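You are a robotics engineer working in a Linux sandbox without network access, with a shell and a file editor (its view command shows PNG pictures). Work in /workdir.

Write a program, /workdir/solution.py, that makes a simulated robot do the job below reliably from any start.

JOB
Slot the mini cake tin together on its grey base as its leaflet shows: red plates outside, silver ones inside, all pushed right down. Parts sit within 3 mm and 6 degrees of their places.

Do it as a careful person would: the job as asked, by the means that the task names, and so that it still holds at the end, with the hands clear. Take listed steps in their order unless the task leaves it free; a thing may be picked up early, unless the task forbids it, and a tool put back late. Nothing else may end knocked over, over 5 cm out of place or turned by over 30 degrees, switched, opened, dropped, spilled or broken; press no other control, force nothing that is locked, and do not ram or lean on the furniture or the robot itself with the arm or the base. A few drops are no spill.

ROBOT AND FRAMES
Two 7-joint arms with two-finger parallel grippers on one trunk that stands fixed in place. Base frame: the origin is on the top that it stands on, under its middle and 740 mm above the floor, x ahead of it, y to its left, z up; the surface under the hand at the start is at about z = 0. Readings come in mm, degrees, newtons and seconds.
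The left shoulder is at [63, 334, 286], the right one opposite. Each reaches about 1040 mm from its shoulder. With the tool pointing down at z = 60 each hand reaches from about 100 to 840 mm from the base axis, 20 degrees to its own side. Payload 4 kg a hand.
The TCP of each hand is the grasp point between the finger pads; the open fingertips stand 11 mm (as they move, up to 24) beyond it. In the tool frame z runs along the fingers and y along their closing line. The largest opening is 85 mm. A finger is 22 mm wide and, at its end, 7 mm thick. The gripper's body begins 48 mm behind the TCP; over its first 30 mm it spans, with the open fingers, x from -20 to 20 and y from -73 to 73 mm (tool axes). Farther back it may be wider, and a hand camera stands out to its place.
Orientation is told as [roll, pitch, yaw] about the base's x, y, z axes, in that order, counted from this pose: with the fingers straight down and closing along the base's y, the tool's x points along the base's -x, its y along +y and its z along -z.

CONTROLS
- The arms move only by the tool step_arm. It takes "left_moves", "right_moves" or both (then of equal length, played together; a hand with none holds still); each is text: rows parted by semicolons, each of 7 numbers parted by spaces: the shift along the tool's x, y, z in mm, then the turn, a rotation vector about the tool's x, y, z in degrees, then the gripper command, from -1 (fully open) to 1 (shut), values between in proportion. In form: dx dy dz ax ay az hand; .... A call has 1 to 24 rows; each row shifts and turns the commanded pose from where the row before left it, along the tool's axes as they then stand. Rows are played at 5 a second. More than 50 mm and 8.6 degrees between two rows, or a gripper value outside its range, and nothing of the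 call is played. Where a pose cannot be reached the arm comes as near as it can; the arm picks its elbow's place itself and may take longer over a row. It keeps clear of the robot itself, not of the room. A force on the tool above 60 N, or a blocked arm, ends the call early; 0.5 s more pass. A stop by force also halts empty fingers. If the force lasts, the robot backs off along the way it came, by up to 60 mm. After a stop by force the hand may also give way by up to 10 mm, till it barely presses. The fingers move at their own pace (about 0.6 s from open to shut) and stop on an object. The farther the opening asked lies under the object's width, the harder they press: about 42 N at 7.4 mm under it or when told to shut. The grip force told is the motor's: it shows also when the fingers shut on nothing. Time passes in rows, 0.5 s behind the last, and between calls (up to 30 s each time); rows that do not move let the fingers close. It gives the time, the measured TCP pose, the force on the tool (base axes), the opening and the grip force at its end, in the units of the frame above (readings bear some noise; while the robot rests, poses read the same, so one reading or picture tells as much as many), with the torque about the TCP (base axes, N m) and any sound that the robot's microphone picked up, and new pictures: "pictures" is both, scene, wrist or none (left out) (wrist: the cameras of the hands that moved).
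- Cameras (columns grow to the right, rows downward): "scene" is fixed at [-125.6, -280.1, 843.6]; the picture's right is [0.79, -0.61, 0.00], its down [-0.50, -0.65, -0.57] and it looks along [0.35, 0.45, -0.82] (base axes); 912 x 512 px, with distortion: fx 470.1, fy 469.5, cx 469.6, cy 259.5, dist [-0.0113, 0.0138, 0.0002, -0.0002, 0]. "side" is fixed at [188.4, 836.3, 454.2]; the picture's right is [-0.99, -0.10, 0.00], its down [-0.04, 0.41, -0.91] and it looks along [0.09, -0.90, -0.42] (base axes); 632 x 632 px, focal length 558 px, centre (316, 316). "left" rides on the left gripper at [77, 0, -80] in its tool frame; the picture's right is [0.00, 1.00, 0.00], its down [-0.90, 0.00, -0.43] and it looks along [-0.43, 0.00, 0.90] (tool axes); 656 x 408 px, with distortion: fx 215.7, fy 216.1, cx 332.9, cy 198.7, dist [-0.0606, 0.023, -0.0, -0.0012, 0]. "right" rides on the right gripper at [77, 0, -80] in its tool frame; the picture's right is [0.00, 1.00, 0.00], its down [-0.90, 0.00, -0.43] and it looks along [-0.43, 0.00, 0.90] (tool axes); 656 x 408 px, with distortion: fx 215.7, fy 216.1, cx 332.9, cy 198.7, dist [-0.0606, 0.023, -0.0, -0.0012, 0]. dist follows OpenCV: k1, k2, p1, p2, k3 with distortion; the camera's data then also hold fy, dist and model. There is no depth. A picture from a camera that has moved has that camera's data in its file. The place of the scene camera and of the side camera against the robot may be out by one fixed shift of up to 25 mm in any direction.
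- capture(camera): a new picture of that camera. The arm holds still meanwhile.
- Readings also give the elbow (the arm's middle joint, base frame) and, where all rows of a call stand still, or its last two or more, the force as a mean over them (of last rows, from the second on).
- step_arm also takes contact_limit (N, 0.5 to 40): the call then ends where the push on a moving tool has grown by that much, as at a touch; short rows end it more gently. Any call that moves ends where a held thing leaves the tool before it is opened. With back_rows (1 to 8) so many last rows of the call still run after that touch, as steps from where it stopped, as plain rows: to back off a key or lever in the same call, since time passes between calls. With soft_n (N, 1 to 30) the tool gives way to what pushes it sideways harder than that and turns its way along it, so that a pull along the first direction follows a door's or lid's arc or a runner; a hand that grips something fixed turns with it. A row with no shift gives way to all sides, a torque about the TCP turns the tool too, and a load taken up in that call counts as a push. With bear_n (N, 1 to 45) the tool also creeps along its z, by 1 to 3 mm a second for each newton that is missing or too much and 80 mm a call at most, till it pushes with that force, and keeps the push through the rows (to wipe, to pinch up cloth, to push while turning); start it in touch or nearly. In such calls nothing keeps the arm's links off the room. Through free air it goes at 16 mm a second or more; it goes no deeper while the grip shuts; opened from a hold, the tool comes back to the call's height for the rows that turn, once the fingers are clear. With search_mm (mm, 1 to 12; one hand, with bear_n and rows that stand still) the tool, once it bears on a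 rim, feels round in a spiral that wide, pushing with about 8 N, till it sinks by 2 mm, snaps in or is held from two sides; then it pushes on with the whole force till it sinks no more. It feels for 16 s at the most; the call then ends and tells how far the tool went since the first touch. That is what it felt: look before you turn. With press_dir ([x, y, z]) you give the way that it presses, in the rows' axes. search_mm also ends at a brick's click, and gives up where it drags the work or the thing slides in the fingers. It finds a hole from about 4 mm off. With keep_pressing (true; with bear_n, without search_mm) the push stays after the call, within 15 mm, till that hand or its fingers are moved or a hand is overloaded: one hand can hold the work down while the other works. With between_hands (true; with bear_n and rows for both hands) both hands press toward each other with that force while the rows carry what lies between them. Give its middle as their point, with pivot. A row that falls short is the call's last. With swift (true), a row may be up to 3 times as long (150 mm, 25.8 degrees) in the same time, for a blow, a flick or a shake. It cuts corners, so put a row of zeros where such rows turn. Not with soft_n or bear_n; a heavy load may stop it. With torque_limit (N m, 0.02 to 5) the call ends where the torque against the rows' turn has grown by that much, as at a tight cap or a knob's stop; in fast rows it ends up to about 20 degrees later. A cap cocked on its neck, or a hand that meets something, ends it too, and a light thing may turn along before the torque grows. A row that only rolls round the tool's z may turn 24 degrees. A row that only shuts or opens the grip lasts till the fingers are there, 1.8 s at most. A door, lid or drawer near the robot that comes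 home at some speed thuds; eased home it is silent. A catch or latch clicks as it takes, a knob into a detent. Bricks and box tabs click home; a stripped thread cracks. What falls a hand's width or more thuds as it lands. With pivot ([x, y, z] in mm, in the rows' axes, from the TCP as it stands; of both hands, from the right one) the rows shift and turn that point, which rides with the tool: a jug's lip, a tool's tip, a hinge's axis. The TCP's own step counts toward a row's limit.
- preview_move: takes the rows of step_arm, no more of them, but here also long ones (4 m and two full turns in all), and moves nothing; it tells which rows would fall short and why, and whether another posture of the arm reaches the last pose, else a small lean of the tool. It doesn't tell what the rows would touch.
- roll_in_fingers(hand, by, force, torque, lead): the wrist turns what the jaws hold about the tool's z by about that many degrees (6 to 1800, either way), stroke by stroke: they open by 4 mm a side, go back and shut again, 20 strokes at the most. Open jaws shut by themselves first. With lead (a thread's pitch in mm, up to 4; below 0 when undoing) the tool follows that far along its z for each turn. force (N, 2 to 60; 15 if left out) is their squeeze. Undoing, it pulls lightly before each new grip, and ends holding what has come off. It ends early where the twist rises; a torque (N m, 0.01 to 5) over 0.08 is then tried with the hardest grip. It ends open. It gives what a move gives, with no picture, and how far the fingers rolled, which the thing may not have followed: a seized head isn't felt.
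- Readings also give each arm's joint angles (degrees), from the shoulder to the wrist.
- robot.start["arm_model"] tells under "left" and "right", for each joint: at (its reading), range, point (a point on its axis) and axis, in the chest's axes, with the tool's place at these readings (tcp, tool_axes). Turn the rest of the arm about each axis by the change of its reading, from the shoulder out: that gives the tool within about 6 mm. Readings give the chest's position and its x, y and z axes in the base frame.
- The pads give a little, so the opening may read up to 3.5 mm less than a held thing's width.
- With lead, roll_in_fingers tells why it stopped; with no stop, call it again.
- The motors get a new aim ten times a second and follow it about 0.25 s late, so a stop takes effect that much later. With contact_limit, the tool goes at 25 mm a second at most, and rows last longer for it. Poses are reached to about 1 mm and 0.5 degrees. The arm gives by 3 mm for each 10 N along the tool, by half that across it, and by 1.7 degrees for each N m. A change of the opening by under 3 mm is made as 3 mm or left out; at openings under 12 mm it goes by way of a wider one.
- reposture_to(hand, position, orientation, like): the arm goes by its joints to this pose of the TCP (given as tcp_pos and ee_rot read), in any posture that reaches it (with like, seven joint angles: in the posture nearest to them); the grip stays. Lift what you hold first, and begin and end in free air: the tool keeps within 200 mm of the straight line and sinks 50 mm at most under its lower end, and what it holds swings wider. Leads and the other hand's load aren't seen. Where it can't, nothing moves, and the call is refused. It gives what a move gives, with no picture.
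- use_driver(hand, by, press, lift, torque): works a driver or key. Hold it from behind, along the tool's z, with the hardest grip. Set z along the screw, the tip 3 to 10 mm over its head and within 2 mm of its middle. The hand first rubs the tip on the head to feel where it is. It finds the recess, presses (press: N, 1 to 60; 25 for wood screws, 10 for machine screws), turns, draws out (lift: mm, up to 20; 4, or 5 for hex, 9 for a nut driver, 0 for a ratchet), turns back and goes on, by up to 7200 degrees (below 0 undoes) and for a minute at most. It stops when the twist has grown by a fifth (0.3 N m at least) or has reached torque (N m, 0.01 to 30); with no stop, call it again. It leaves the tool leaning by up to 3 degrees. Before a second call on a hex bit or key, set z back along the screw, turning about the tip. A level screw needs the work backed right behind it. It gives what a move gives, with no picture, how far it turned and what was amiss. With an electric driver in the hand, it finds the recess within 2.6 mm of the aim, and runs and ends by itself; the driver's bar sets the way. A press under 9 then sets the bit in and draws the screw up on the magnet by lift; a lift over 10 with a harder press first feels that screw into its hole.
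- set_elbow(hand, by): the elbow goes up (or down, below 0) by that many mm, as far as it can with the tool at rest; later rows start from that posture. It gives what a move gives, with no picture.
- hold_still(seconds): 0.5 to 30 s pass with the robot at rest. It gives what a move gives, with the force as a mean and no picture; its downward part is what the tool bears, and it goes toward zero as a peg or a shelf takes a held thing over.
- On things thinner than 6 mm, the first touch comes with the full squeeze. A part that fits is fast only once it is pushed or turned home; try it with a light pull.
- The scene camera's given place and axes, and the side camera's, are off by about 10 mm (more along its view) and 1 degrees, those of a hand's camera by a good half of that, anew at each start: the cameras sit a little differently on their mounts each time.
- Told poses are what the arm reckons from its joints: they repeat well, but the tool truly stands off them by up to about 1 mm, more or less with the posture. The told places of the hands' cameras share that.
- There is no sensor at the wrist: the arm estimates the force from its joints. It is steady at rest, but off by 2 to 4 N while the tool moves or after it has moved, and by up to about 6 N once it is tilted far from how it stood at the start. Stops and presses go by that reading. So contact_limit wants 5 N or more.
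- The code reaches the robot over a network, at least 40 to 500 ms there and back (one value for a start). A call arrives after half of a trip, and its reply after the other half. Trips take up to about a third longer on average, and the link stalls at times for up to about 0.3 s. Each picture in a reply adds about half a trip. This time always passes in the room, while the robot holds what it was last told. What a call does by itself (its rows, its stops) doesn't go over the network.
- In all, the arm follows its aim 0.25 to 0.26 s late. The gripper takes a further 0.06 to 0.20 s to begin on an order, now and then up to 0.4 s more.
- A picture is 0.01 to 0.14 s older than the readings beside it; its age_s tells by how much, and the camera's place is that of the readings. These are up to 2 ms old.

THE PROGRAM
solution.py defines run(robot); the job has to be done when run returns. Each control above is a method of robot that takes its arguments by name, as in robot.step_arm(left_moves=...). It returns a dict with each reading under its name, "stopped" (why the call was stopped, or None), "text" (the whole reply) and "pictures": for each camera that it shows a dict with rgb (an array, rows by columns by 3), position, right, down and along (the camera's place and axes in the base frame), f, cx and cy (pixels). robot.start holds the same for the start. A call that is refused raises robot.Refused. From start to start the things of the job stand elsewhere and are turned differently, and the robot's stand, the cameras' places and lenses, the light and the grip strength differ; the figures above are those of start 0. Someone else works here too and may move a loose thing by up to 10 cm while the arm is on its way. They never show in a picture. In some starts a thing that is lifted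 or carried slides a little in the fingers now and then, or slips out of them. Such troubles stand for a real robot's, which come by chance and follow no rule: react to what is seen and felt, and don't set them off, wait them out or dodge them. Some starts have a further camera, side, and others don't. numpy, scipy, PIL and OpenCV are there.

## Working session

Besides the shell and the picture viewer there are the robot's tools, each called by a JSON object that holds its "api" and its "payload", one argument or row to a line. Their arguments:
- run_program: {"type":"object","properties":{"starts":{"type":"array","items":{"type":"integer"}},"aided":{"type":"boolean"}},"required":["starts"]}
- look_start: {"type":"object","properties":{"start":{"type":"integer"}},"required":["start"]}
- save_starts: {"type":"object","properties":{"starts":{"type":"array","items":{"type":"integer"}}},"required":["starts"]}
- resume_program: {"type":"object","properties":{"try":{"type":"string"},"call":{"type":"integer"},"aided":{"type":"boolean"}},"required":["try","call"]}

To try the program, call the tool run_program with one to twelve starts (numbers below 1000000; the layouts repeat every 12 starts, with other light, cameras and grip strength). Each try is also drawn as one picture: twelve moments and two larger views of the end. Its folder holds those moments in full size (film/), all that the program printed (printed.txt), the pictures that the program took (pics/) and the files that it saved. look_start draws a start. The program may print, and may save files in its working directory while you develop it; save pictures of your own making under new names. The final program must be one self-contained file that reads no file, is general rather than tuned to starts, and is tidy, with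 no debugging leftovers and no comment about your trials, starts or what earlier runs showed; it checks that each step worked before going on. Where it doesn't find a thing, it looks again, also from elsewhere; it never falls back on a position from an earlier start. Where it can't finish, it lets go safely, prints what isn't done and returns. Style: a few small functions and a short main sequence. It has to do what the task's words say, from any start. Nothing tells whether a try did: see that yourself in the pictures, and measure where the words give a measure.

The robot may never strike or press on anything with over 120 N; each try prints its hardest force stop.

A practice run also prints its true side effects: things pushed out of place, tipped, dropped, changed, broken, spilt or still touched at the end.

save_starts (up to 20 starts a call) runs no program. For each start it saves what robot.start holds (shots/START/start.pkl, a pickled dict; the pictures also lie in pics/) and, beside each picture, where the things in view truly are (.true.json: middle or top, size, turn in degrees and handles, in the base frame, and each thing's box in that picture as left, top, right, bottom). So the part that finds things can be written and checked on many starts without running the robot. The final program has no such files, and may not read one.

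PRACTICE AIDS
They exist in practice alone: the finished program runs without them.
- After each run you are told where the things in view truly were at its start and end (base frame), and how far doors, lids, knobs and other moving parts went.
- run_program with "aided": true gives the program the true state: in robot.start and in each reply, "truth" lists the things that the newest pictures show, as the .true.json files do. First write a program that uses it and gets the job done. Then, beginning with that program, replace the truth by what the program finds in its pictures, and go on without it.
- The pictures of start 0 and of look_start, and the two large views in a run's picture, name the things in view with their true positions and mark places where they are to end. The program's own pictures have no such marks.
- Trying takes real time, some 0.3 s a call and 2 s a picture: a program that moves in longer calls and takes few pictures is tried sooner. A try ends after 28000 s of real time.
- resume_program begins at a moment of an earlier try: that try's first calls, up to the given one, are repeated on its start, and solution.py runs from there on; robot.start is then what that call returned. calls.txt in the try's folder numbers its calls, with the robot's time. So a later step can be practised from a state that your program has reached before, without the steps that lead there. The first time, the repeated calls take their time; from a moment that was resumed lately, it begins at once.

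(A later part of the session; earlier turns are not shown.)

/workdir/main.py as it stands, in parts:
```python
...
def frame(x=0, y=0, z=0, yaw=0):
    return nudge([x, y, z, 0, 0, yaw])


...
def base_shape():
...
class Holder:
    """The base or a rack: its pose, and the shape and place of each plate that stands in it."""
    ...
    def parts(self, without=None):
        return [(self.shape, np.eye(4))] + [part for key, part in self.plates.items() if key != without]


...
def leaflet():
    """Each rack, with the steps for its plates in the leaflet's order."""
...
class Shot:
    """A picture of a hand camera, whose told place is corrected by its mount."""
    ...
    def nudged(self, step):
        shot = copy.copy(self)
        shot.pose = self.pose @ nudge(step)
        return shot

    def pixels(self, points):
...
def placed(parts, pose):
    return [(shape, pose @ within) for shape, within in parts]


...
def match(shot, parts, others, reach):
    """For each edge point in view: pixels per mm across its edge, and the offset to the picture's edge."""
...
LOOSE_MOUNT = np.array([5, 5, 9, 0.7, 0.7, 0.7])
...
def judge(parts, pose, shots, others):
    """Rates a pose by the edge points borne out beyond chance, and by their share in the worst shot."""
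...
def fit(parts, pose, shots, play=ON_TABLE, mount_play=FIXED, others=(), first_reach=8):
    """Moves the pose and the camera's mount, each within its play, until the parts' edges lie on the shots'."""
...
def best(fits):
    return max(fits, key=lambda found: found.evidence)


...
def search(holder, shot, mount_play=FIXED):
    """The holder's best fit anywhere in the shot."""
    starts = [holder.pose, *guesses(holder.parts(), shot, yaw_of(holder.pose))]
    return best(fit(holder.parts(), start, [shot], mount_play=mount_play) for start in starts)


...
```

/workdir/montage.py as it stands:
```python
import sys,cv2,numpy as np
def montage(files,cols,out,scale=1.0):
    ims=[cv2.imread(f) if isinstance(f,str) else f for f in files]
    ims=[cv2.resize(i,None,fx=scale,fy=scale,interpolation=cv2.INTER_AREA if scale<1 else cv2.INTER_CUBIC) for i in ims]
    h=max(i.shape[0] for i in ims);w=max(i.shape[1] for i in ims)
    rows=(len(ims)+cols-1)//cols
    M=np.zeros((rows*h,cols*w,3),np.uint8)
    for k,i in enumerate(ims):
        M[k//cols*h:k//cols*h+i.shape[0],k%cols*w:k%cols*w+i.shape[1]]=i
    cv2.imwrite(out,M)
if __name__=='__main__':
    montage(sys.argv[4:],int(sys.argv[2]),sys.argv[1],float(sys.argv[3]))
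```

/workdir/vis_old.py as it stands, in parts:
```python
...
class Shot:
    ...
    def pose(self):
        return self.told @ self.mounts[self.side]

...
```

```bash
cd /workdir; ls runs/010_start6 runs/010_start6/film; cat runs/010_start6/printed.txt; grep -h pshare runs/010_*/log.txt | awk '{print $3}' | sort -n | uniq -c | awk '{printf "%s:%s ",$2,$1}'; echo; grep -h -e calfit runs/010_*/log.txt | tr '\n' ' '; grep -h search runs/010_*/log.txt | grep -o 'share 0...' | sort | uniq -c | awk '{printf "%s:%s ",$3,$1}'
```

```text
runs/010_start6:
calls.txt
ex.pkl
film
film.png
log.txt
pics
printed.txt
q.pkl
solution.py

runs/010_start6/film:
00_0s.png
01_39s.png
02_66s.png
03_91s.png
04_115s.png
05_147s.png
06_175s.png
07_218s.png
08_259s.png
09_307s.png
10_383s.png
11_430s.png
The tin is together.
t=430 real=421 pics=47 ins=[-0.2 -0.3 4.1 4.5 3.6 2.6 2.5 0.5 -0.2] press=[0.1 0.3 0.1 0.5 0.8 0.9 0.6 0.9 0.6] grasp=[]
0.01:4 0.02:6 0.03:11 0.04:7 0.05:12 0.06:7 0.07:2 0.08:1 0.09:2 0.10:4 0.11:4 0.12:3 0.14:1 0.16:1 0.36:1 0.38:1 0.39:1 0.40:2 0.41:2 0.42:1 0.43:1 0.44:1 0.45:3 0.46:1 0.47:2 0.48:2 0.49:4 0.51:6 0.52:2 0.53:3 0.54:6 0.55:2 0.56:1 0.57:4 0.58:4 0.59:7 0.60:7 0.61:15 0.62:5 0.63:18 0.64:8 0.65:8 0.66:8 0.67:12 0.68:15 0.69:15 0.70:10 0.71:5 0.72:4 0.73:3 0.74:5 0.75:4 0.76:4 0.77:1 0.78:3 0.81:1 0.85:1 
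  51.0 calfit 0.79   81.1 calfit 0.78   49.8 calfit 0.84   81.8 calfit 0.65   52.4 calfit 0.67   88.6 calfit 0.68   53.1 calfit 0.74   84.4 calfit 0.80 0.11:1 0.19:1 0.20:1 0.23:2 0.24:1 0.29:1 0.30:1 0.31:1 0.37:1 0.44:1 0.45:1 0.46:1 0.49:2 0.51:3 0.52:3 0.53:2 0.54:2 0.55:3 0.56:5 0.57:3 0.58:8 0.59:2 0.60:5 0.61:8 0.62:8 0.63:10 0.64:8 0.65:6 0.66:7 0.67:8 0.68:11 0.69:11 0.70:5 0.71:5 0.72:4 0.73:7 0.74:2 0.75:1 0.77:1 0.78:1 0.80:2 0.81:2 0.82:2 
```

{"api": "run_program", "payload": {
  "starts": [103,104,105,106,107,121,122,123]
}}

```text
start 103: the program ran to its end; ended at 533 s after 218 calls; force stops 0; side effects: none; picture: runs/011_start103/film.png
truly, at the start (base frame, mm): cake tin base middle [276.0, 76.0, 13.0], turned 27.0 degrees; long tin side middle [278.0, 376.0, 32.0], turned -2.0 degrees; long tin divider middle [279.0, 410.0, 32.0], turned -2.0 degrees; long tin divider middle [275.0, 308.0, 32.0], turned -2.0 degrees; long tin side middle [277.0, 342.0, 32.0], turned -2.0 degrees; short tin side middle [276.0, -179.0, 32.0], turned 15.0 degrees; short tin divider middle [293.0, -245.0, 32.0], turned 15.0 degrees; short tin divider middle [267.0, -147.0, 32.0], turned 15.0 degrees; short tin divider middle [284.0, -212.0, 32.0], turned 15.0 degrees; short tin side middle [258.0, -114.0, 32.0], turned 15.0 degrees; mini cake tin leaflet middle [590.0, 86.0, 133.0], turned -91.0 degrees; short plate rack middle [276.0, -179.0, 12.0], turned 15.0 degrees; long plate rack middle [277.0, 359.0, 12.0], turned -2.0 degrees; pusher middle [320.0, -345.0, 42.0], turned -90.0 degrees; push pop tube middle [230.0, -335.0, 33.0], turned -90.0 degrees
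truly, at the end (base frame, mm): cake tin base middle [276.0, 77.0, 13.0], turned 27.0 degrees; long tin side middle [242.0, 144.0, 28.0], turned 27.0 degrees; long tin divider middle [265.0, 99.0, 28.0], turned 27.0 degrees; long tin divider middle [288.0, 55.0, 28.0], turned 27.0 degrees; long tin side middle [311.0, 10.0, 28.0], turned 27.0 degrees; short tin side middle [187.0, 31.0, 28.0], turned 117.0 degrees; short tin divider middle [276.0, 77.0, 28.0], turned 117.0 degrees; short tin divider middle [321.0, 100.0, 28.0], turned 117.0 degrees; short tin divider middle [232.0, 54.0, 28.0], turned 117.0 degrees; short tin side middle [365.0, 123.0, 28.0], turned 117.0 degrees; pusher middle [320.0, -345.0, 42.0], turned -90.0 degrees; pusher middle [321.0, -416.0, 42.0], turned -90.0 degrees; pusher block middle [320.0, -380.0, 16.0], turned -90.0 degrees; push pop tube middle [230.0, -335.0, 33.0], turned -90.0 degrees; push pop tube middle [230.0, -420.0, 33.0], turned -90.0 degrees; long plate rack middle [277.0, 357.0, 12.0], turned -2.0 degrees
The tin is together.
t=533 real=514 pics=47 ins=[-0.2 0.1 -0.3 0.1 -0.6 0.2 -0.2 6.7 0.2] press=[0.9 0.5 0.9 0.9 0.5 0.6 0.8 0.5 0.4] grasp=[]

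start 104: the program ran to its end; ended at 478 s after 222 calls; force stops 0; side effects: none; picture: runs/011_start104/film.png
truly, at the start (base frame, mm): cake tin base middle [317.0, 65.0, 13.0], turned -84.0 degrees; long tin side middle [292.0, 353.0, 32.0], turned 0.0 degrees; long tin divider middle [292.0, 387.0, 32.0], turned 0.0 degrees; long tin divider middle [293.0, 285.0, 32.0], turned 0.0 degrees; long tin side middle [293.0, 319.0, 32.0], turned 0.0 degrees; short tin side middle [379.0, -206.0, 32.0], turned 15.0 degrees; short tin divider middle [397.0, -271.0, 32.0], turned 15.0 degrees; short tin divider middle [370.0, -173.0, 32.0], turned 15.0 degrees; short tin divider middle [388.0, -238.0, 32.0], turned 15.0 degrees; short tin side middle [361.0, -140.0, 32.0], turned 15.0 degrees; mini cake tin leaflet middle [563.0, 157.0, 133.0], turned -89.0 degrees; short plate rack middle [379.0, -206.0, 12.0], turned 15.0 degrees; long plate rack middle [293.0, 336.0, 12.0], turned 0.0 degrees; pusher middle [320.0, -345.0, 42.0], turned -90.0 degrees; pusher middle [321.0, -416.0, 42.0], turned -90.0 degrees; pusher block middle [320.0, -380.0, 16.0], turned -90.0 degrees
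truly, at the end (base frame, mm): cake tin base middle [317.0, 65.0, 13.0], turned -84.0 degrees; long tin side middle [392.0, 72.0, 28.0], turned -84.0 degrees; long tin divider middle [343.0, 67.0, 28.0], turned -84.0 degrees; long tin divider middle [293.0, 63.0, 28.0], turned -84.0 degrees; long tin side middle [243.0, 58.0, 28.0], turned -84.0 degrees; short tin side middle [308.0, 164.0, 28.0], turned 6.0 degrees; short tin divider middle [318.0, 64.0, 28.0], turned 6.0 degrees; short tin divider middle [323.0, 15.0, 28.0], turned 6.0 degrees; short tin divider middle [313.0, 114.0, 28.0], turned 6.0 degrees; short tin side middle [328.0, -35.0, 28.0], turned 6.0 degrees; pusher middle [320.0, -345.0, 42.0], turned -90.0 degrees; pusher middle [321.0, -416.0, 42.0], turned -90.0 degrees; pusher block middle [320.0, -380.0, 16.0], turned -90.0 degrees; push pop tube middle [230.0, -335.0, 33.0], turned -90.0 degrees; push pop tube middle [230.0, -420.0, 33.0], turned -90.0 degrees; long plate rack middle [292.0, 332.0, 12.0], turned 0.0 degrees
The tin is together.
t=478 real=485 pics=49 ins=[0.1 -0.1 -0.1 -0.1 0.0 -0.7 0.3 0.0 0.1] press=[0.7 0.9 0.8 1.1 0.2 0.1 0.1 0.2 0.0] grasp=[]

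start 105: the program ran to its end; ended at 408 s after 218 calls; force stops 0; side effects: none; picture: runs/011_start105/film.png
truly, at the start (base frame, mm): cake tin base middle [303.0, 55.0, 13.0], turned -90.0 degrees; long tin side middle [329.0, 308.0, 32.0], turned -22.0 degrees; long tin divider middle [341.0, 339.0, 32.0], turned -22.0 degrees; long tin divider middle [303.0, 244.0, 32.0], turned -22.0 degrees; long tin side middle [316.0, 276.0, 32.0], turned -22.0 degrees; short tin side middle [226.0, -200.0, 32.0], turned 17.0 degrees; short tin divider middle [246.0, -265.0, 32.0], turned 17.0 degrees; short tin divider middle [215.0, -168.0, 32.0], turned 17.0 degrees; short tin divider middle [236.0, -233.0, 32.0], turned 17.0 degrees; short tin side middle [205.0, -135.0, 32.0], turned 17.0 degrees; long plate rack middle [322.0, 292.0, 12.0], turned -22.0 degrees; mini cake tin leaflet middle [567.0, 40.0, 133.0], turned -90.0 degrees; short plate rack middle [226.0, -200.0, 12.0], turned 17.0 degrees; pusher middle [270.0, -395.0, 42.0], turned -90.0 degrees; pusher middle [271.0, -466.0, 42.0], turned -90.0 degrees
truly, at the end (base frame, mm): cake tin base middle [303.0, 55.0, 13.0], turned -90.0 degrees; long tin side middle [378.0, 56.0, 28.0], turned -90.0 degrees; long tin divider middle [328.0, 56.0, 28.0], turned -90.0 degrees; long tin divider middle [278.0, 56.0, 28.0], turned -90.0 degrees; long tin side middle [228.0, 55.0, 28.0], turned -90.0 degrees; short tin side middle [303.0, 155.0, 28.0], turned 0.0 degrees; short tin divider middle [303.0, 55.0, 28.0], turned 0.0 degrees; short tin divider middle [303.0, 5.0, 28.0], turned 0.0 degrees; short tin divider middle [303.0, 105.0, 28.0], turned 0.0 degrees; short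 tin side middle [303.0, -45.0, 28.0], turned 0.0 degrees; pusher middle [270.0, -395.0, 42.0], turned -90.0 degrees; pusher middle [271.0, -466.0, 42.0], turned -90.0 degrees; pusher block middle [270.0, -430.0, 16.0], turned -90.0 degrees; long plate rack middle [321.0, 289.0, 12.0], turned -22.0 degrees; push pop tube middle [180.0, -385.0, 33.0], turned -90.0 degrees; push pop tube middle [180.0, -470.0, 33.0], turned -90.0 degrees
The tin is together.
t=408 real=440 pics=47 ins=[-0.5 -0.8 0.1 -0.1 0.7 0.7 -0.5 0.2 -0.8] press=[-0.5 -0.6 -1.0 0.5 0.9 0.9 0.8 0.6 0.8] grasp=[]

start 106: the program ran to its end; ended at 142 s after 58 calls; force stops 0; side effects: none; picture: runs/011_start106/film.png
truly, at the start (base frame, mm): cake tin base middle [295.0, 15.0, 13.0], turned -83.0 degrees; long tin side middle [234.0, 278.0, 32.0], turned -16.0 degrees; long tin divider middle [243.0, 311.0, 32.0], turned -16.0 degrees; long tin divider middle [215.0, 213.0, 32.0], turned -16.0 degrees; long tin side middle [225.0, 245.0, 32.0], turned -16.0 degrees; short tin side middle [345.0, -253.0, 32.0], turned -12.0 degrees; short tin divider middle [331.0, -319.0, 32.0], turned -12.0 degrees; short tin divider middle [352.0, -219.0, 32.0], turned -12.0 degrees; short tin divider middle [338.0, -286.0, 32.0], turned -12.0 degrees; short tin side middle [359.0, -186.0, 32.0], turned -12.0 degrees; mini cake tin leaflet middle [560.0, 64.0, 133.0], turned -88.0 degrees; short plate rack middle [345.0, -253.0, 12.0], turned -12.0 degrees; pusher middle [270.0, -395.0, 42.0], turned -90.0 degrees; pusher middle [271.0, -466.0, 42.0], turned -90.0 degrees; long plate rack middle [229.0, 262.0, 12.0], turned -16.0 degrees; push pop leaflet middle [519.0, -630.0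, 133.0], turned -90.0 degrees
truly, at the end (base frame, mm): cake tin base middle [295.0, 15.0, 13.0], turned -83.0 degrees; long tin side middle [234.0, 278.0, 32.0], turned -16.0 degrees; long tin divider middle [243.0, 311.0, 32.0], turned -16.0 degrees; long tin divider middle [215.0, 213.0, 32.0], turned -16.0 degrees; long tin side middle [225.0, 245.0, 32.0], turned -16.0 degrees; short tin side middle [345.0, -253.0, 32.0], turned -12.0 degrees; short tin divider middle [331.0, -319.0, 32.0], turned -12.0 degrees; short tin divider middle [352.0, -219.0, 32.0], turned -12.0 degrees; short tin divider middle [338.0, -286.0, 32.0], turned -12.0 degrees; short tin side middle [359.0, -186.0, 32.0], turned -12.0 degrees; pusher middle [270.0, -395.0, 42.0], turned -90.0 degrees; pusher middle [271.0, -466.0, 42.0], turned -90.0 degrees; pusher block middle [270.0, -430.0, 16.0], turned -90.0 degrees; push pop tube middle [180.0, -385.0, 33.0], turned -90.0 degrees; short plate rack middle [345.0, -253.0, 12.0], turned -12.0 degrees; push pop tube middle [180.0, -470.0, 33.0], turned -90.0 degrees
Stopped: the rack of long plates does not show in one place.
Not done: long silver plate at -25 mm, long silver plate at 25 mm, long red plate at -75 mm, long red plate at 75 mm, short silver plate at 0 mm, short silver plate at -50 mm, short silver plate at 50 mm, short red plate at -100 mm, short red plate at 100 mm
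t=142 real=162 pics=22 ins=None press=None grasp=[]

start 107: the program ran to its end; ended at 146 s after 58 calls; force stops 0; side effects: none; picture: runs/011_start107/film.png
truly, at the start (base frame, mm): cake tin base middle [238.0, 25.0, 13.0], turned -83.0 degrees; long tin side middle [265.0, 297.0, 32.0], turned -21.0 degrees; long tin divider middle [278.0, 329.0, 32.0], turned -21.0 degrees; long tin divider middle [241.0, 234.0, 32.0], turned -21.0 degrees; long tin side middle [253.0, 265.0, 32.0], turned -21.0 degrees; short tin side middle [291.0, -230.0, 32.0], turned -14.0 degrees; short tin divider middle [274.0, -296.0, 32.0], turned -14.0 degrees; short tin divider middle [299.0, -197.0, 32.0], turned -14.0 degrees; short tin divider middle [282.0, -263.0, 32.0], turned -14.0 degrees; short tin side middle [307.0, -164.0, 32.0], turned -14.0 degrees; mini cake tin leaflet middle [516.0, -35.0, 133.0], turned -90.0 degrees; short plate rack middle [291.0, -230.0, 12.0], turned -14.0 degrees; pusher middle [270.0, -395.0, 42.0], turned -90.0 degrees; long plate rack middle [259.0, 281.0, 12.0], turned -21.0 degrees; pusher middle [271.0, -466.0, 42.0], turned -90.0 degrees; pusher block middle [270.0, -430.0, 16.0], turned -90.0 degrees
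truly, at the end (base frame, mm): cake tin base middle [238.0, 25.0, 13.0], turned -83.0 degrees; long tin side middle [265.0, 297.0, 32.0], turned -21.0 degrees; long tin divider middle [278.0, 329.0, 32.0], turned -21.0 degrees; long tin divider middle [241.0, 234.0, 32.0], turned -21.0 degrees; long tin side middle [253.0, 265.0, 32.0], turned -21.0 degrees; short tin side middle [291.0, -230.0, 32.0], turned -14.0 degrees; short tin divider middle [274.0, -296.0, 32.0], turned -14.0 degrees; short tin divider middle [299.0, -197.0, 32.0], turned -14.0 degrees; short tin divider middle [282.0, -263.0, 32.0], turned -14.0 degrees; short tin side middle [307.0, -164.0, 32.0], turned -14.0 degrees; pusher middle [270.0, -395.0, 42.0], turned -90.0 degrees; pusher middle [271.0, -466.0, 42.0], turned -90.0 degrees; pusher block middle [270.0, -430.0, 16.0], turned -90.0 degrees; push pop tube middle [180.0, -385.0, 33.0], turned -90.0 degrees; long plate rack middle [259.0, 281.0, 12.0], turned -21.0 degrees; push pop tube middle [180.0, -470.0, 33.0], turned -90.0 degrees
Stopped: the rack of long plates does not show in one place.
Not done: long silver plate at -25 mm, long silver plate at 25 mm, long red plate at -75 mm, long red plate at 75 mm, short silver plate at 0 mm, short silver plate at -50 mm, short silver plate at 50 mm, short red plate at -100 mm, short red plate at 100 mm
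t=146 real=169 pics=22 ins=None press=None grasp=[]

start 121: the program ran to its end; ended at 419 s after 220 calls; force stops 0; side effects: none; picture: runs/011_start121/film.png
truly, at the start (base frame, mm): cake tin base middle [290.0, 12.0, 13.0], turned -86.0 degrees; long tin side middle [290.0, 267.0, 32.0], turned -3.0 degrees; long tin divider middle [292.0, 301.0, 32.0], turned -3.0 degrees; long tin divider middle [286.0, 199.0, 32.0], turned -3.0 degrees; long tin side middle [288.0, 233.0, 32.0], turned -3.0 degrees; short tin side middle [236.0, -225.0, 32.0], turned -2.0 degrees; short tin divider middle [234.0, -293.0, 32.0], turned -2.0 degrees; short tin divider middle [238.0, -191.0, 32.0], turned -2.0 degrees; short tin divider middle [235.0, -259.0, 32.0], turned -2.0 degrees; short tin side middle [239.0, -157.0, 32.0], turned -2.0 degrees; mini cake tin leaflet middle [572.0, 101.0, 133.0], turned -96.0 degrees; long plate rack middle [289.0, 250.0, 12.0], turned -3.0 degrees; pusher middle [320.0, -395.0, 42.0], turned -90.0 degrees; short plate rack middle [236.0, -225.0, 12.0], turned -2.0 degrees; pusher middle [321.0, -466.0, 42.0], turned -90.0 degrees; pusher block middle [320.0, -430.0, 16.0], turned -90.0 degrees
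truly, at the end (base frame, mm): cake tin base middle [290.0, 12.0, 13.0], turned -86.0 degrees; long tin side middle [365.0, 18.0, 28.0], turned -86.0 degrees; long tin divider middle [265.0, 11.0, 28.0], turned -86.0 degrees; long tin divider middle [315.0, 14.0, 28.0], turned -86.0 degrees; long tin side middle [216.0, 7.0, 28.0], turned -86.0 degrees; short tin side middle [283.0, 112.0, 28.0], turned 4.0 degrees; short tin divider middle [290.0, 12.0, 28.0], turned 4.0 degrees; short tin divider middle [287.0, 62.0, 28.0], turned 4.0 degrees; short tin divider middle [294.0, -37.0, 28.0], turned 4.0 degrees; short tin side middle [297.0, -87.0, 28.0], turned 4.0 degrees; pusher middle [320.0, -395.0, 42.0], turned -90.0 degrees; pusher middle [321.0, -466.0, 42.0], turned -90.0 degrees; push pop tube middle [230.0, -385.0, 33.0], turned -90.0 degrees; pusher block middle [320.0, -430.0, 16.0], turned -90.0 degrees; push pop tube middle [230.0, -470.0, 33.0], turned -90.0 degrees; long plate rack middle [289.0, 250.0, 12.0], turned -3.0 degrees
The tin is together.
t=419 real=445 pics=48 ins=[0.7 3.4 0.2 2.7 0.3 0.1 0.7 -0.1 0.3] press=[0.7 0.6 0.1 0.5 0.8 0.9 1.1 0.7 0.9] grasp=[]

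start 122: the program ran to its end; ended at 438 s after 218 calls; force stops 0; side effects: none; picture: runs/011_start122/film.png
truly, at the start (base frame, mm): cake tin base middle [345.0, 74.0, 13.0], turned 75.0 degrees; long tin side middle [337.0, 326.0, 32.0], turned 0.0 degrees; long tin divider middle [337.0, 360.0, 32.0], turned 0.0 degrees; long tin divider middle [337.0, 258.0, 32.0], turned 0.0 degrees; long tin side middle [337.0, 292.0, 32.0], turned 0.0 degrees; short tin side middle [247.0, -193.0, 32.0], turned -5.0 degrees; short tin divider middle [241.0, -261.0, 32.0], turned -5.0 degrees; short tin divider middle [250.0, -159.0, 32.0], turned -5.0 degrees; short tin divider middle [244.0, -227.0, 32.0], turned -5.0 degrees; short tin side middle [253.0, -125.0, 32.0], turned -5.0 degrees; mini cake tin leaflet middle [602.0, 155.0, 133.0], turned -90.0 degrees; long plate rack middle [337.0, 309.0, 12.0], turned 0.0 degrees; pusher middle [320.0, -345.0, 42.0], turned -90.0 degrees; short plate rack middle [247.0, -193.0, 12.0], turned -5.0 degrees; pusher middle [321.0, -416.0, 42.0], turned -90.0 degrees; pusher block middle [320.0, -380.0, 16.0], turned -90.0 degrees
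truly, at the end (base frame, mm): cake tin base middle [345.0, 74.0, 13.0], turned 75.0 degrees; long tin side middle [273.0, 94.0, 28.0], turned -105.0 degrees; long tin divider middle [321.0, 82.0, 28.0], turned -105.0 degrees; long tin divider middle [369.0, 69.0, 28.0], turned -105.0 degrees; long tin side middle [418.0, 56.0, 28.0], turned -105.0 degrees; short tin side middle [371.0, 171.0, 28.0], turned -15.0 degrees; short tin divider middle [345.0, 75.0, 28.0], turned -15.0 degrees; short tin divider middle [358.0, 123.0, 28.0], turned -15.0 degrees; short tin divider middle [332.0, 26.0, 28.0], turned -15.0 degrees; short tin side middle [320.0, -22.0, 28.0], turned -15.0 degrees; pusher middle [320.0, -345.0, 42.0], turned -90.0 degrees; pusher middle [321.0, -416.0, 42.0], turned -90.0 degrees; pusher block middle [320.0, -380.0, 16.0], turned -90.0 degrees; push pop tube middle [230.0, -335.0, 33.0], turned -90.0 degrees; push pop tube middle [230.0, -420.0, 33.0], turned -90.0 degrees; long plate rack middle [337.0, 305.0, 12.0], turned 0.0 degrees
The tin is together.
t=438 real=458 pics=47 ins=[0.2 0.5 0.1 -0.3 0.5 0.1 0.1 -0.2 -0.1] press=[0.8 0.5 0.5 0.8 0.9 0.6 0.4 0.5 0.8] grasp=[]

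start 123: the program ran to its end; ended at 475 s after 218 calls; force stops 0; side effects: none; picture: runs/011_start123/film.png
truly, at the start (base frame, mm): cake tin base middle [318.0, 40.0, 13.0], turned 177.0 degrees; long tin side middle [340.0, 271.0, 32.0], turned -4.0 degrees; long tin divider middle [343.0, 305.0, 32.0], turned -4.0 degrees; long tin divider middle [336.0, 203.0, 32.0], turned -4.0 degrees; long tin side middle [338.0, 237.0, 32.0], turned -4.0 degrees; short tin side middle [383.0, -189.0, 32.0], turned -8.0 degrees; short tin divider middle [373.0, -257.0, 32.0], turned -8.0 degrees; short tin divider middle [388.0, -156.0, 32.0], turned -8.0 degrees; short tin divider middle [378.0, -223.0, 32.0], turned -8.0 degrees; short tin side middle [393.0, -122.0, 32.0], turned -8.0 degrees; short plate rack middle [383.0, -189.0, 12.0], turned -8.0 degrees; pusher middle [320.0, -345.0, 42.0], turned -90.0 degrees; long plate rack middle [339.0, 254.0, 12.0], turned -4.0 degrees; mini cake tin leaflet middle [608.0, 30.0, 133.0], turned -89.0 degrees; pusher middle [321.0, -416.0, 42.0], turned -90.0 degrees; pusher block middle [320.0, -380.0, 16.0], turned -90.0 degrees
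truly, at the end (base frame, mm): cake tin base middle [318.0, 40.0, 13.0], turned 177.0 degrees; long tin side middle [321.0, 115.0, 28.0], turned -3.0 degrees; long tin divider middle [318.0, 65.0, 28.0], turned -3.0 degrees; long tin divider middle [316.0, 16.0, 28.0], turned -3.0 degrees; long tin side middle [313.0, -34.0, 28.0], turned -3.0 degrees; short tin side middle [218.0, 46.0, 28.0], turned 87.0 degrees; short tin divider middle [267.0, 43.0, 28.0], turned 87.0 degrees; short tin divider middle [317.0, 41.0, 28.0], turned 87.0 degrees; short tin divider middle [367.0, 38.0, 28.0], turned 87.0 degrees; short tin side middle [417.0, 35.0, 28.0], turned 87.0 degrees; pusher middle [320.0, -345.0, 42.0], turned -90.0 degrees; pusher middle [321.0, -416.0, 42.0], turned -90.0 degrees; pusher block middle [320.0, -380.0, 16.0], turned -90.0 degrees; push pop tube middle [230.0, -335.0, 33.0], turned -90.0 degrees; push pop tube middle [230.0, -420.0, 33.0], turned -90.0 degrees; long plate rack middle [339.0, 253.0, 12.0], turned -4.0 degrees
The tin is together.
t=475 real=466 pics=47 ins=[0.0 0.4 0.3 0.3 0.5 -0.3 0.2 0.3 0.2] press=[0.9 0.9 1.0 0.8 0.4 0.6 0.3 0.3 0.5] grasp=[]
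```

```bash
cd /workdir; for r in 106 107; do cut -c1-130 runs/011_start$r/log.txt | head -16; done; cat > d2.py <<'E'
from main import *
import pickle,glob
from montage import montage
np.set_printoptions(precision=2,suppress=True,linewidth=200)
def load(run):
    P=pickle.load(open(glob.glob(f'runs/{run}')[0]+'/ex.pkl','rb'))
    return [Shot(p,p['mount'],p['w'],p['loaded']) for p in P]
def draw(s,parts,others=(),S=2,crop=False,gam=.6):
    im=cv2.resize((255*(s.data['rgb'][...,::-1]/255.)**gam).astype(np.uint8),None,fx=S,fy=S,interpolation=cv2.INTER_CUBIC)
    if not parts: return im
    P,_,o,t=match(s,parts,list(others),3);uv=(s.pixels(P)+.5)*S-.5
    for p,a,b in zip(uv,o,t): cv2.circle(im,tuple(np.round(p*8).astype(int)),8,(0,255,0) if abs(a)<1 and b>.5 else (255,0,255),-1,cv2.LINE_AA,3)
    if crop and len(uv):
        a=np.maximum(uv.min(0)-25,0).astype(int);b=(uv.max(0)+25).astype(int);im=im[a[1]:b[1],a[0]:b[0]]
    return im
def vec(m): return np.r_[m[:3,3],Rotation.from_matrix(m[:3,:3]).as_rotvec(degrees=True)]
E
python - <<'E'
from d2 import *
ims=[]
for r,T in((106,frame(229,262,0,-16)),(107,frame(259,281,0,-21))):
    S=load(f'011_start{r}');rack=list(leaflet())[0]
    for k in(12,13):
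        f=fit(rack.parts(),T,[S[k]]);print(f.share,f.evidence,f.pose[:2,3]);ims.append(draw(S[k],placed(rack.parts(),f.pose))[:700,200:1100])
montage(ims,2,'v/a.png',.85)
E
```

```text
  30.6 search 0 base share 0.77 ev 232 gap 421.2 [296.1   9.4] -82.8 
  51.9 calfit 0.76
  51.9 CAL left [-3.6 -0.3  3.5] [0.2 0.2 0.6] 
  64.0 search 5 base share 0.78 ev 247 gap 3.1 [291.4  16.8] -82.7 
  82.0 calfit 0.75
  82.0 CAL right [ 0.2 -0.5 -8.2] [-0.4 -0.1  0.4] 
  96.5 search 10 rack of long plates share 0.06 ev -33 gap 6.9 [2.  5.5] -0.5 
  96.5 search 11 rack of long plates share 0.34 ev 214 gap 444.0 [ 337.  -267.2] -12.0 
 103.5 search 12 rack of long plates share 0.39 ev 296 gap 428.5 [ 343.9 -234. ] -12.0 
 103.5 ===== long silver plate at -25 mm
 107.6 search 13 rack of long plates share 0.34 ev 168 gap 0.5 [ 343.6 -234.3] -12.0 
 110.9 search 14 rack of long plates share 0.39 ev 290 gap 0.3 [ 343.7 -233.9] -12.0 
 114.9 search 15 rack of long plates share 0.33 ev 169 gap 44.2 [ 309.3 -261.4] -12.1 
 118.2 search 16 rack of long plates share 0.40 ev 297 gap 0.1 [ 343.8 -233.9] -12.0 
 122.1 search 17 rack of long plates share 0.35 ev 169 gap 38.5 [ 353.4 -271.2] -12.0 
 124.4 search 18 rack of long plates share 0.27 ev 97 gap 34.9 [ 351.1 -305. ] -12.4 
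  28.5 search 0 base share 0.80 ev 222 gap 375.9 [243.9  20.8] -82.8 
  51.2 calfit 0.74
  51.2 CAL left [-2.5  3.2  2.3] [-0.5  0.2  0.1] 
  65.0 search 5 base share 0.63 ev 170 gap 22.4 [238.2   0.9] -82.9 
  84.7 calfit 0.78
  84.7 CAL right [-1.9  1.2  1.5] [ 0.5 -0.8  0.1] 
  99.8 search 10 rack of long plates share 0.09 ev -20 gap 30.3 [-20.   10.6] -6.1 
  99.8 search 11 rack of long plates share 0.33 ev 190 gap 392.1 [ 281.7 -246.9] -14.3 
 107.3 search 12 rack of long plates share 0.42 ev 288 gap 375.2 [ 289.2 -214. ] -14.1 
 107.3 ===== long silver plate at -25 mm
 110.8 search 13 rack of long plates share 0.36 ev 167 gap 39.5 [ 298.8 -252. ] -14.3 
 113.2 search 14 rack of long plates share 0.30 ev 132 gap 35.0 [ 311.3 -219.5] -14.2 
 116.3 search 15 rack of long plates share 0.41 ev 272 gap 39.7 [ 289.2 -214.1] -14.0 
 120.1 search 16 rack of long plates share 0.32 ev 133 gap 20.2 [ 308.6 -219.4] -14.4 
 123.5 search 17 rack of long plates share 0.43 ev 289 gap 0.3 [ 289.4 -214.2] -14.0 
 127.4 search 18 rack of long plates share 0.32 ev 145 gap 1.0 [ 288.7 -214.1] -14.3 
0.5728454057578614 386.5524169921875 [229.5  264.23]
0.5012261848716228 156.79405822753904 [228.22 263.87]
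0.5600476369562492 310.35 [258.42 279.61]
0.45893329108360414 142.1716339111328 [257.97 279.73]
```

View /workdir/v/a.png

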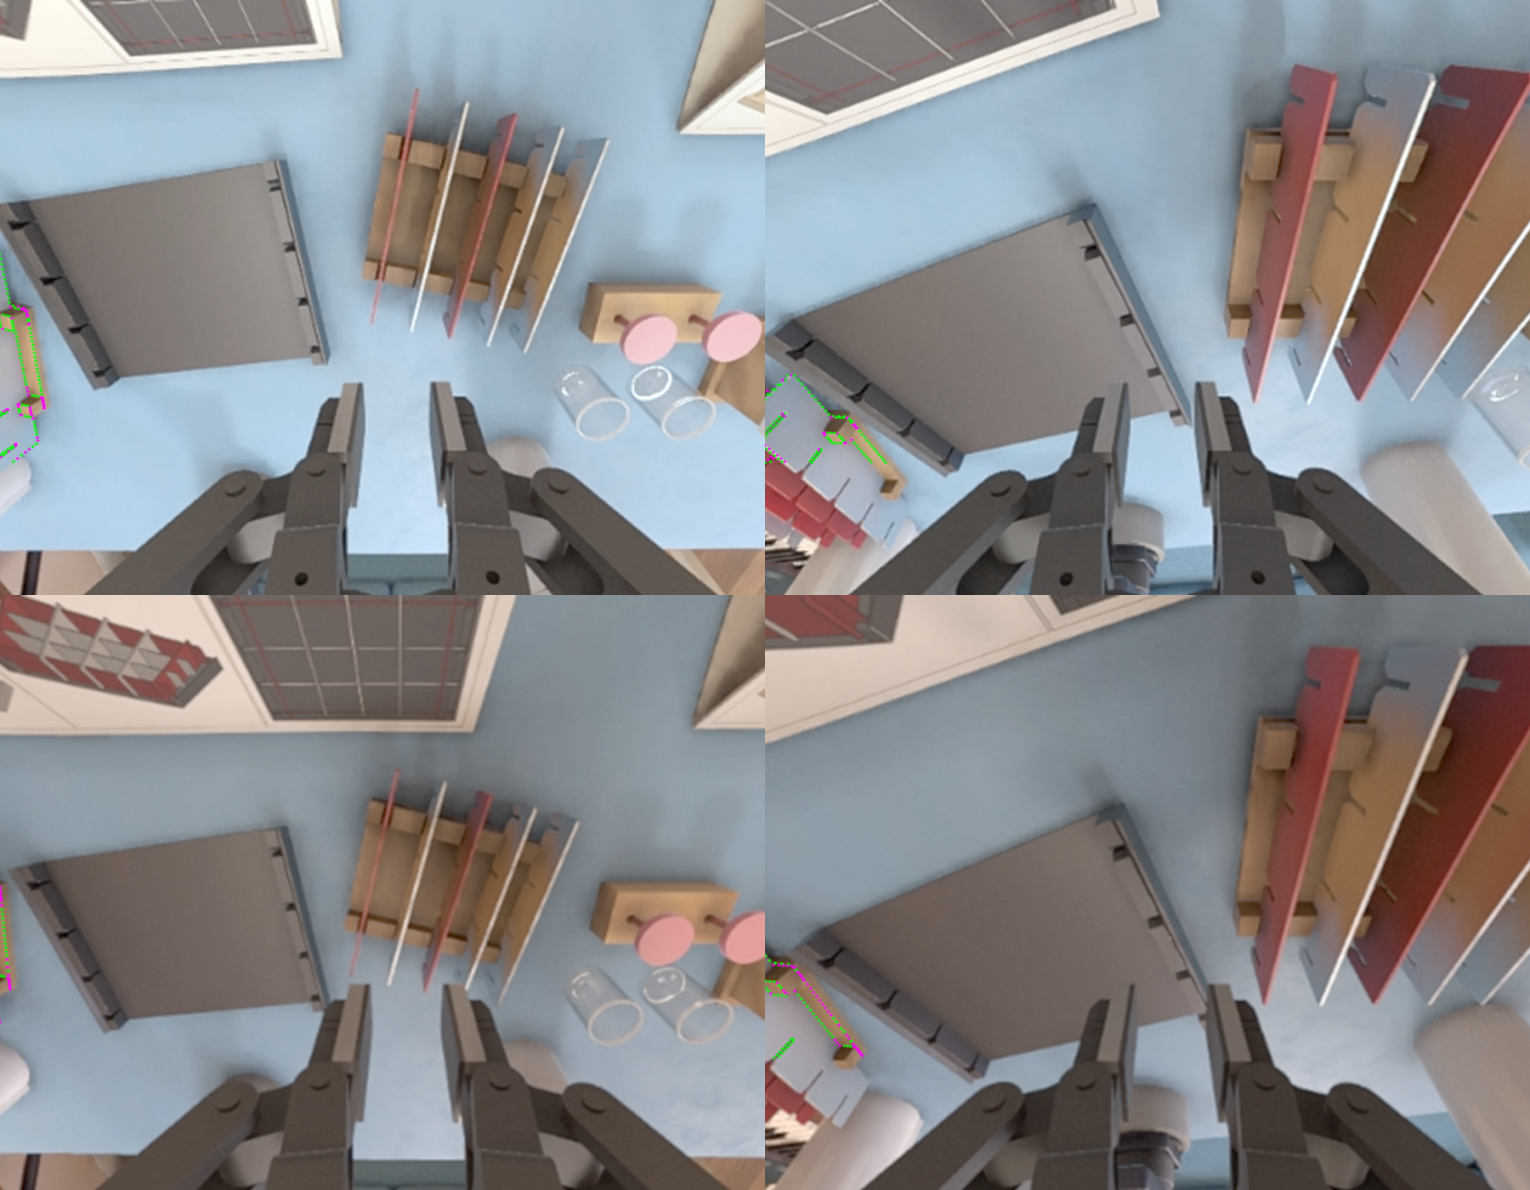

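```bash
cd /workdir; cat > t10.py <<'E'
from d2 import *
import sys
rng=np.random.default_rng(0);ims=[]
for r in sorted(glob.glob('runs/01[01]_*'))[int(sys.argv[1])::2]:
    S=load(r[5:]);tin=Holder('b',base_shape())
    for k in(0,5):
        p0=search(tin,S[k],LOOSE_MOUNT).pose;sh=S[k+1:k+5]
        F=[fit(tin.parts(),p0@frame(*rng.normal(0,7,2)),[s.nudged(st) for s in sh],mount_play=LOOSE_MOUNT,first_reach=16) for st in rng.normal(0,LOOSE_MOUNT/2,(14,6))]
        b=best(F);ok=[f.evidence>.9*b.evidence for f in F];w=[f for f,o in zip(F,ok) if not o]
        per=lambda f:np.array([judge(tin.parts(),f.pose,[s],()).share for s in f.shots])
        print(r[9:],k,sum(ok),per(b),'wrong',per(best(w)) if w else '', round(max([f.share for f in w]+[0]),2))
E
OMP_NUM_THREADS=1 python t10.py 0 >v/o0 & OMP_NUM_THREADS=1 python t10.py 1; wait; cat v/o0
```

```text
start4 0 10 [0.89 0.89 0.84 0.86] wrong [0.82 0.39 0.8  0.29] 0.31
start4 5 12 [0.83 0.72 0.65 0.75] wrong [0.55 0.44 0.68 0.35] 0.35
start6 0 2 [0.76 0.74 0.89 0.85] wrong [0.48 0.4  0.77 0.52] 0.43
start6 5 7 [0.88 0.88 0.85 0.81] wrong [0.74 0.76 0.41 0.58] 0.42
start104 0 10 [0.76 0.74 0.77 0.73] wrong [0.54 0.66 0.33 0.51] 0.34
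start104 5 10 [0.85 0.79 0.85 0.85] wrong [0.43 0.79 0.86 0.42] 0.42
start106 0 9 [0.88 0.76 0.8  0.86] wrong [0.88 0.45 0.86 0.84] 0.45
start106 5 1 [0.89 0.76 0.88 0.9 ] wrong [0.73 0.3  0.86 0.56] 0.42
start121 0 9 [0.89 0.75 0.83 0.87] wrong [0.52 0.74 0.36 0.66] 0.36
start121 5 13 [0.88 0.84 0.86 0.89] wrong [0.45 0.35 0.37 0.53] 0.35
start123 0 8 [0.73 0.74 0.75 0.81] wrong [0.64 0.23 0.7  0.56] 0.3
start123 5 11 [0.87 0.89 0.82 0.82] wrong [0.72 0.76 0.4  0.65] 0.4
start3 0 9 [0.86 0.86 0.8  0.89] wrong [0.77 0.26 0.76 0.41] 0.27
start3 5 10 [0.83 0.78 0.83 0.83] wrong [0.3  0.78 0.83 0.4 ] 0.41
start5 0 10 [0.84 0.68 0.83 0.68] wrong [0.84 0.67 0.35 0.65] 0.35
start5 5 5 [0.86 0.69 0.85 0.83] wrong [0.69 0.27 0.85 0.6 ] 0.37
start103 0 2 [0.73 0.85 0.9  0.87] wrong [0.6  0.49 0.85 0.21] 0.37
start103 5 13 [0.79 0.82 0.79 0.81] wrong [0.45 0.4  0.47 0.45] 0.4
start105 0 8 [0.85 0.78 0.89 0.88] wrong [0.83 0.48 0.78 0.55] 0.48
start105 5 1 [0.84 0.79 0.44 0.79] wrong [0.61 0.35 0.7  0.46] 0.46
start107 0 8 [0.89 0.75 0.86 0.85] wrong [0.36 0.75 0.51 0.61] 0.38
start107 5 7 [0.78 0.78 0.86 0.85] wrong [0.72 0.43 0.83 0.46] 0.43
start122 0 13 [0.78 0.75 0.74 0.75] wrong [0.16 0.44 0.35 0.55] 0.16
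start122 5 6 [0.72 0.66 0.8  0.82] wrong [0.42 0.68 0.8  0.37] 0.37
```

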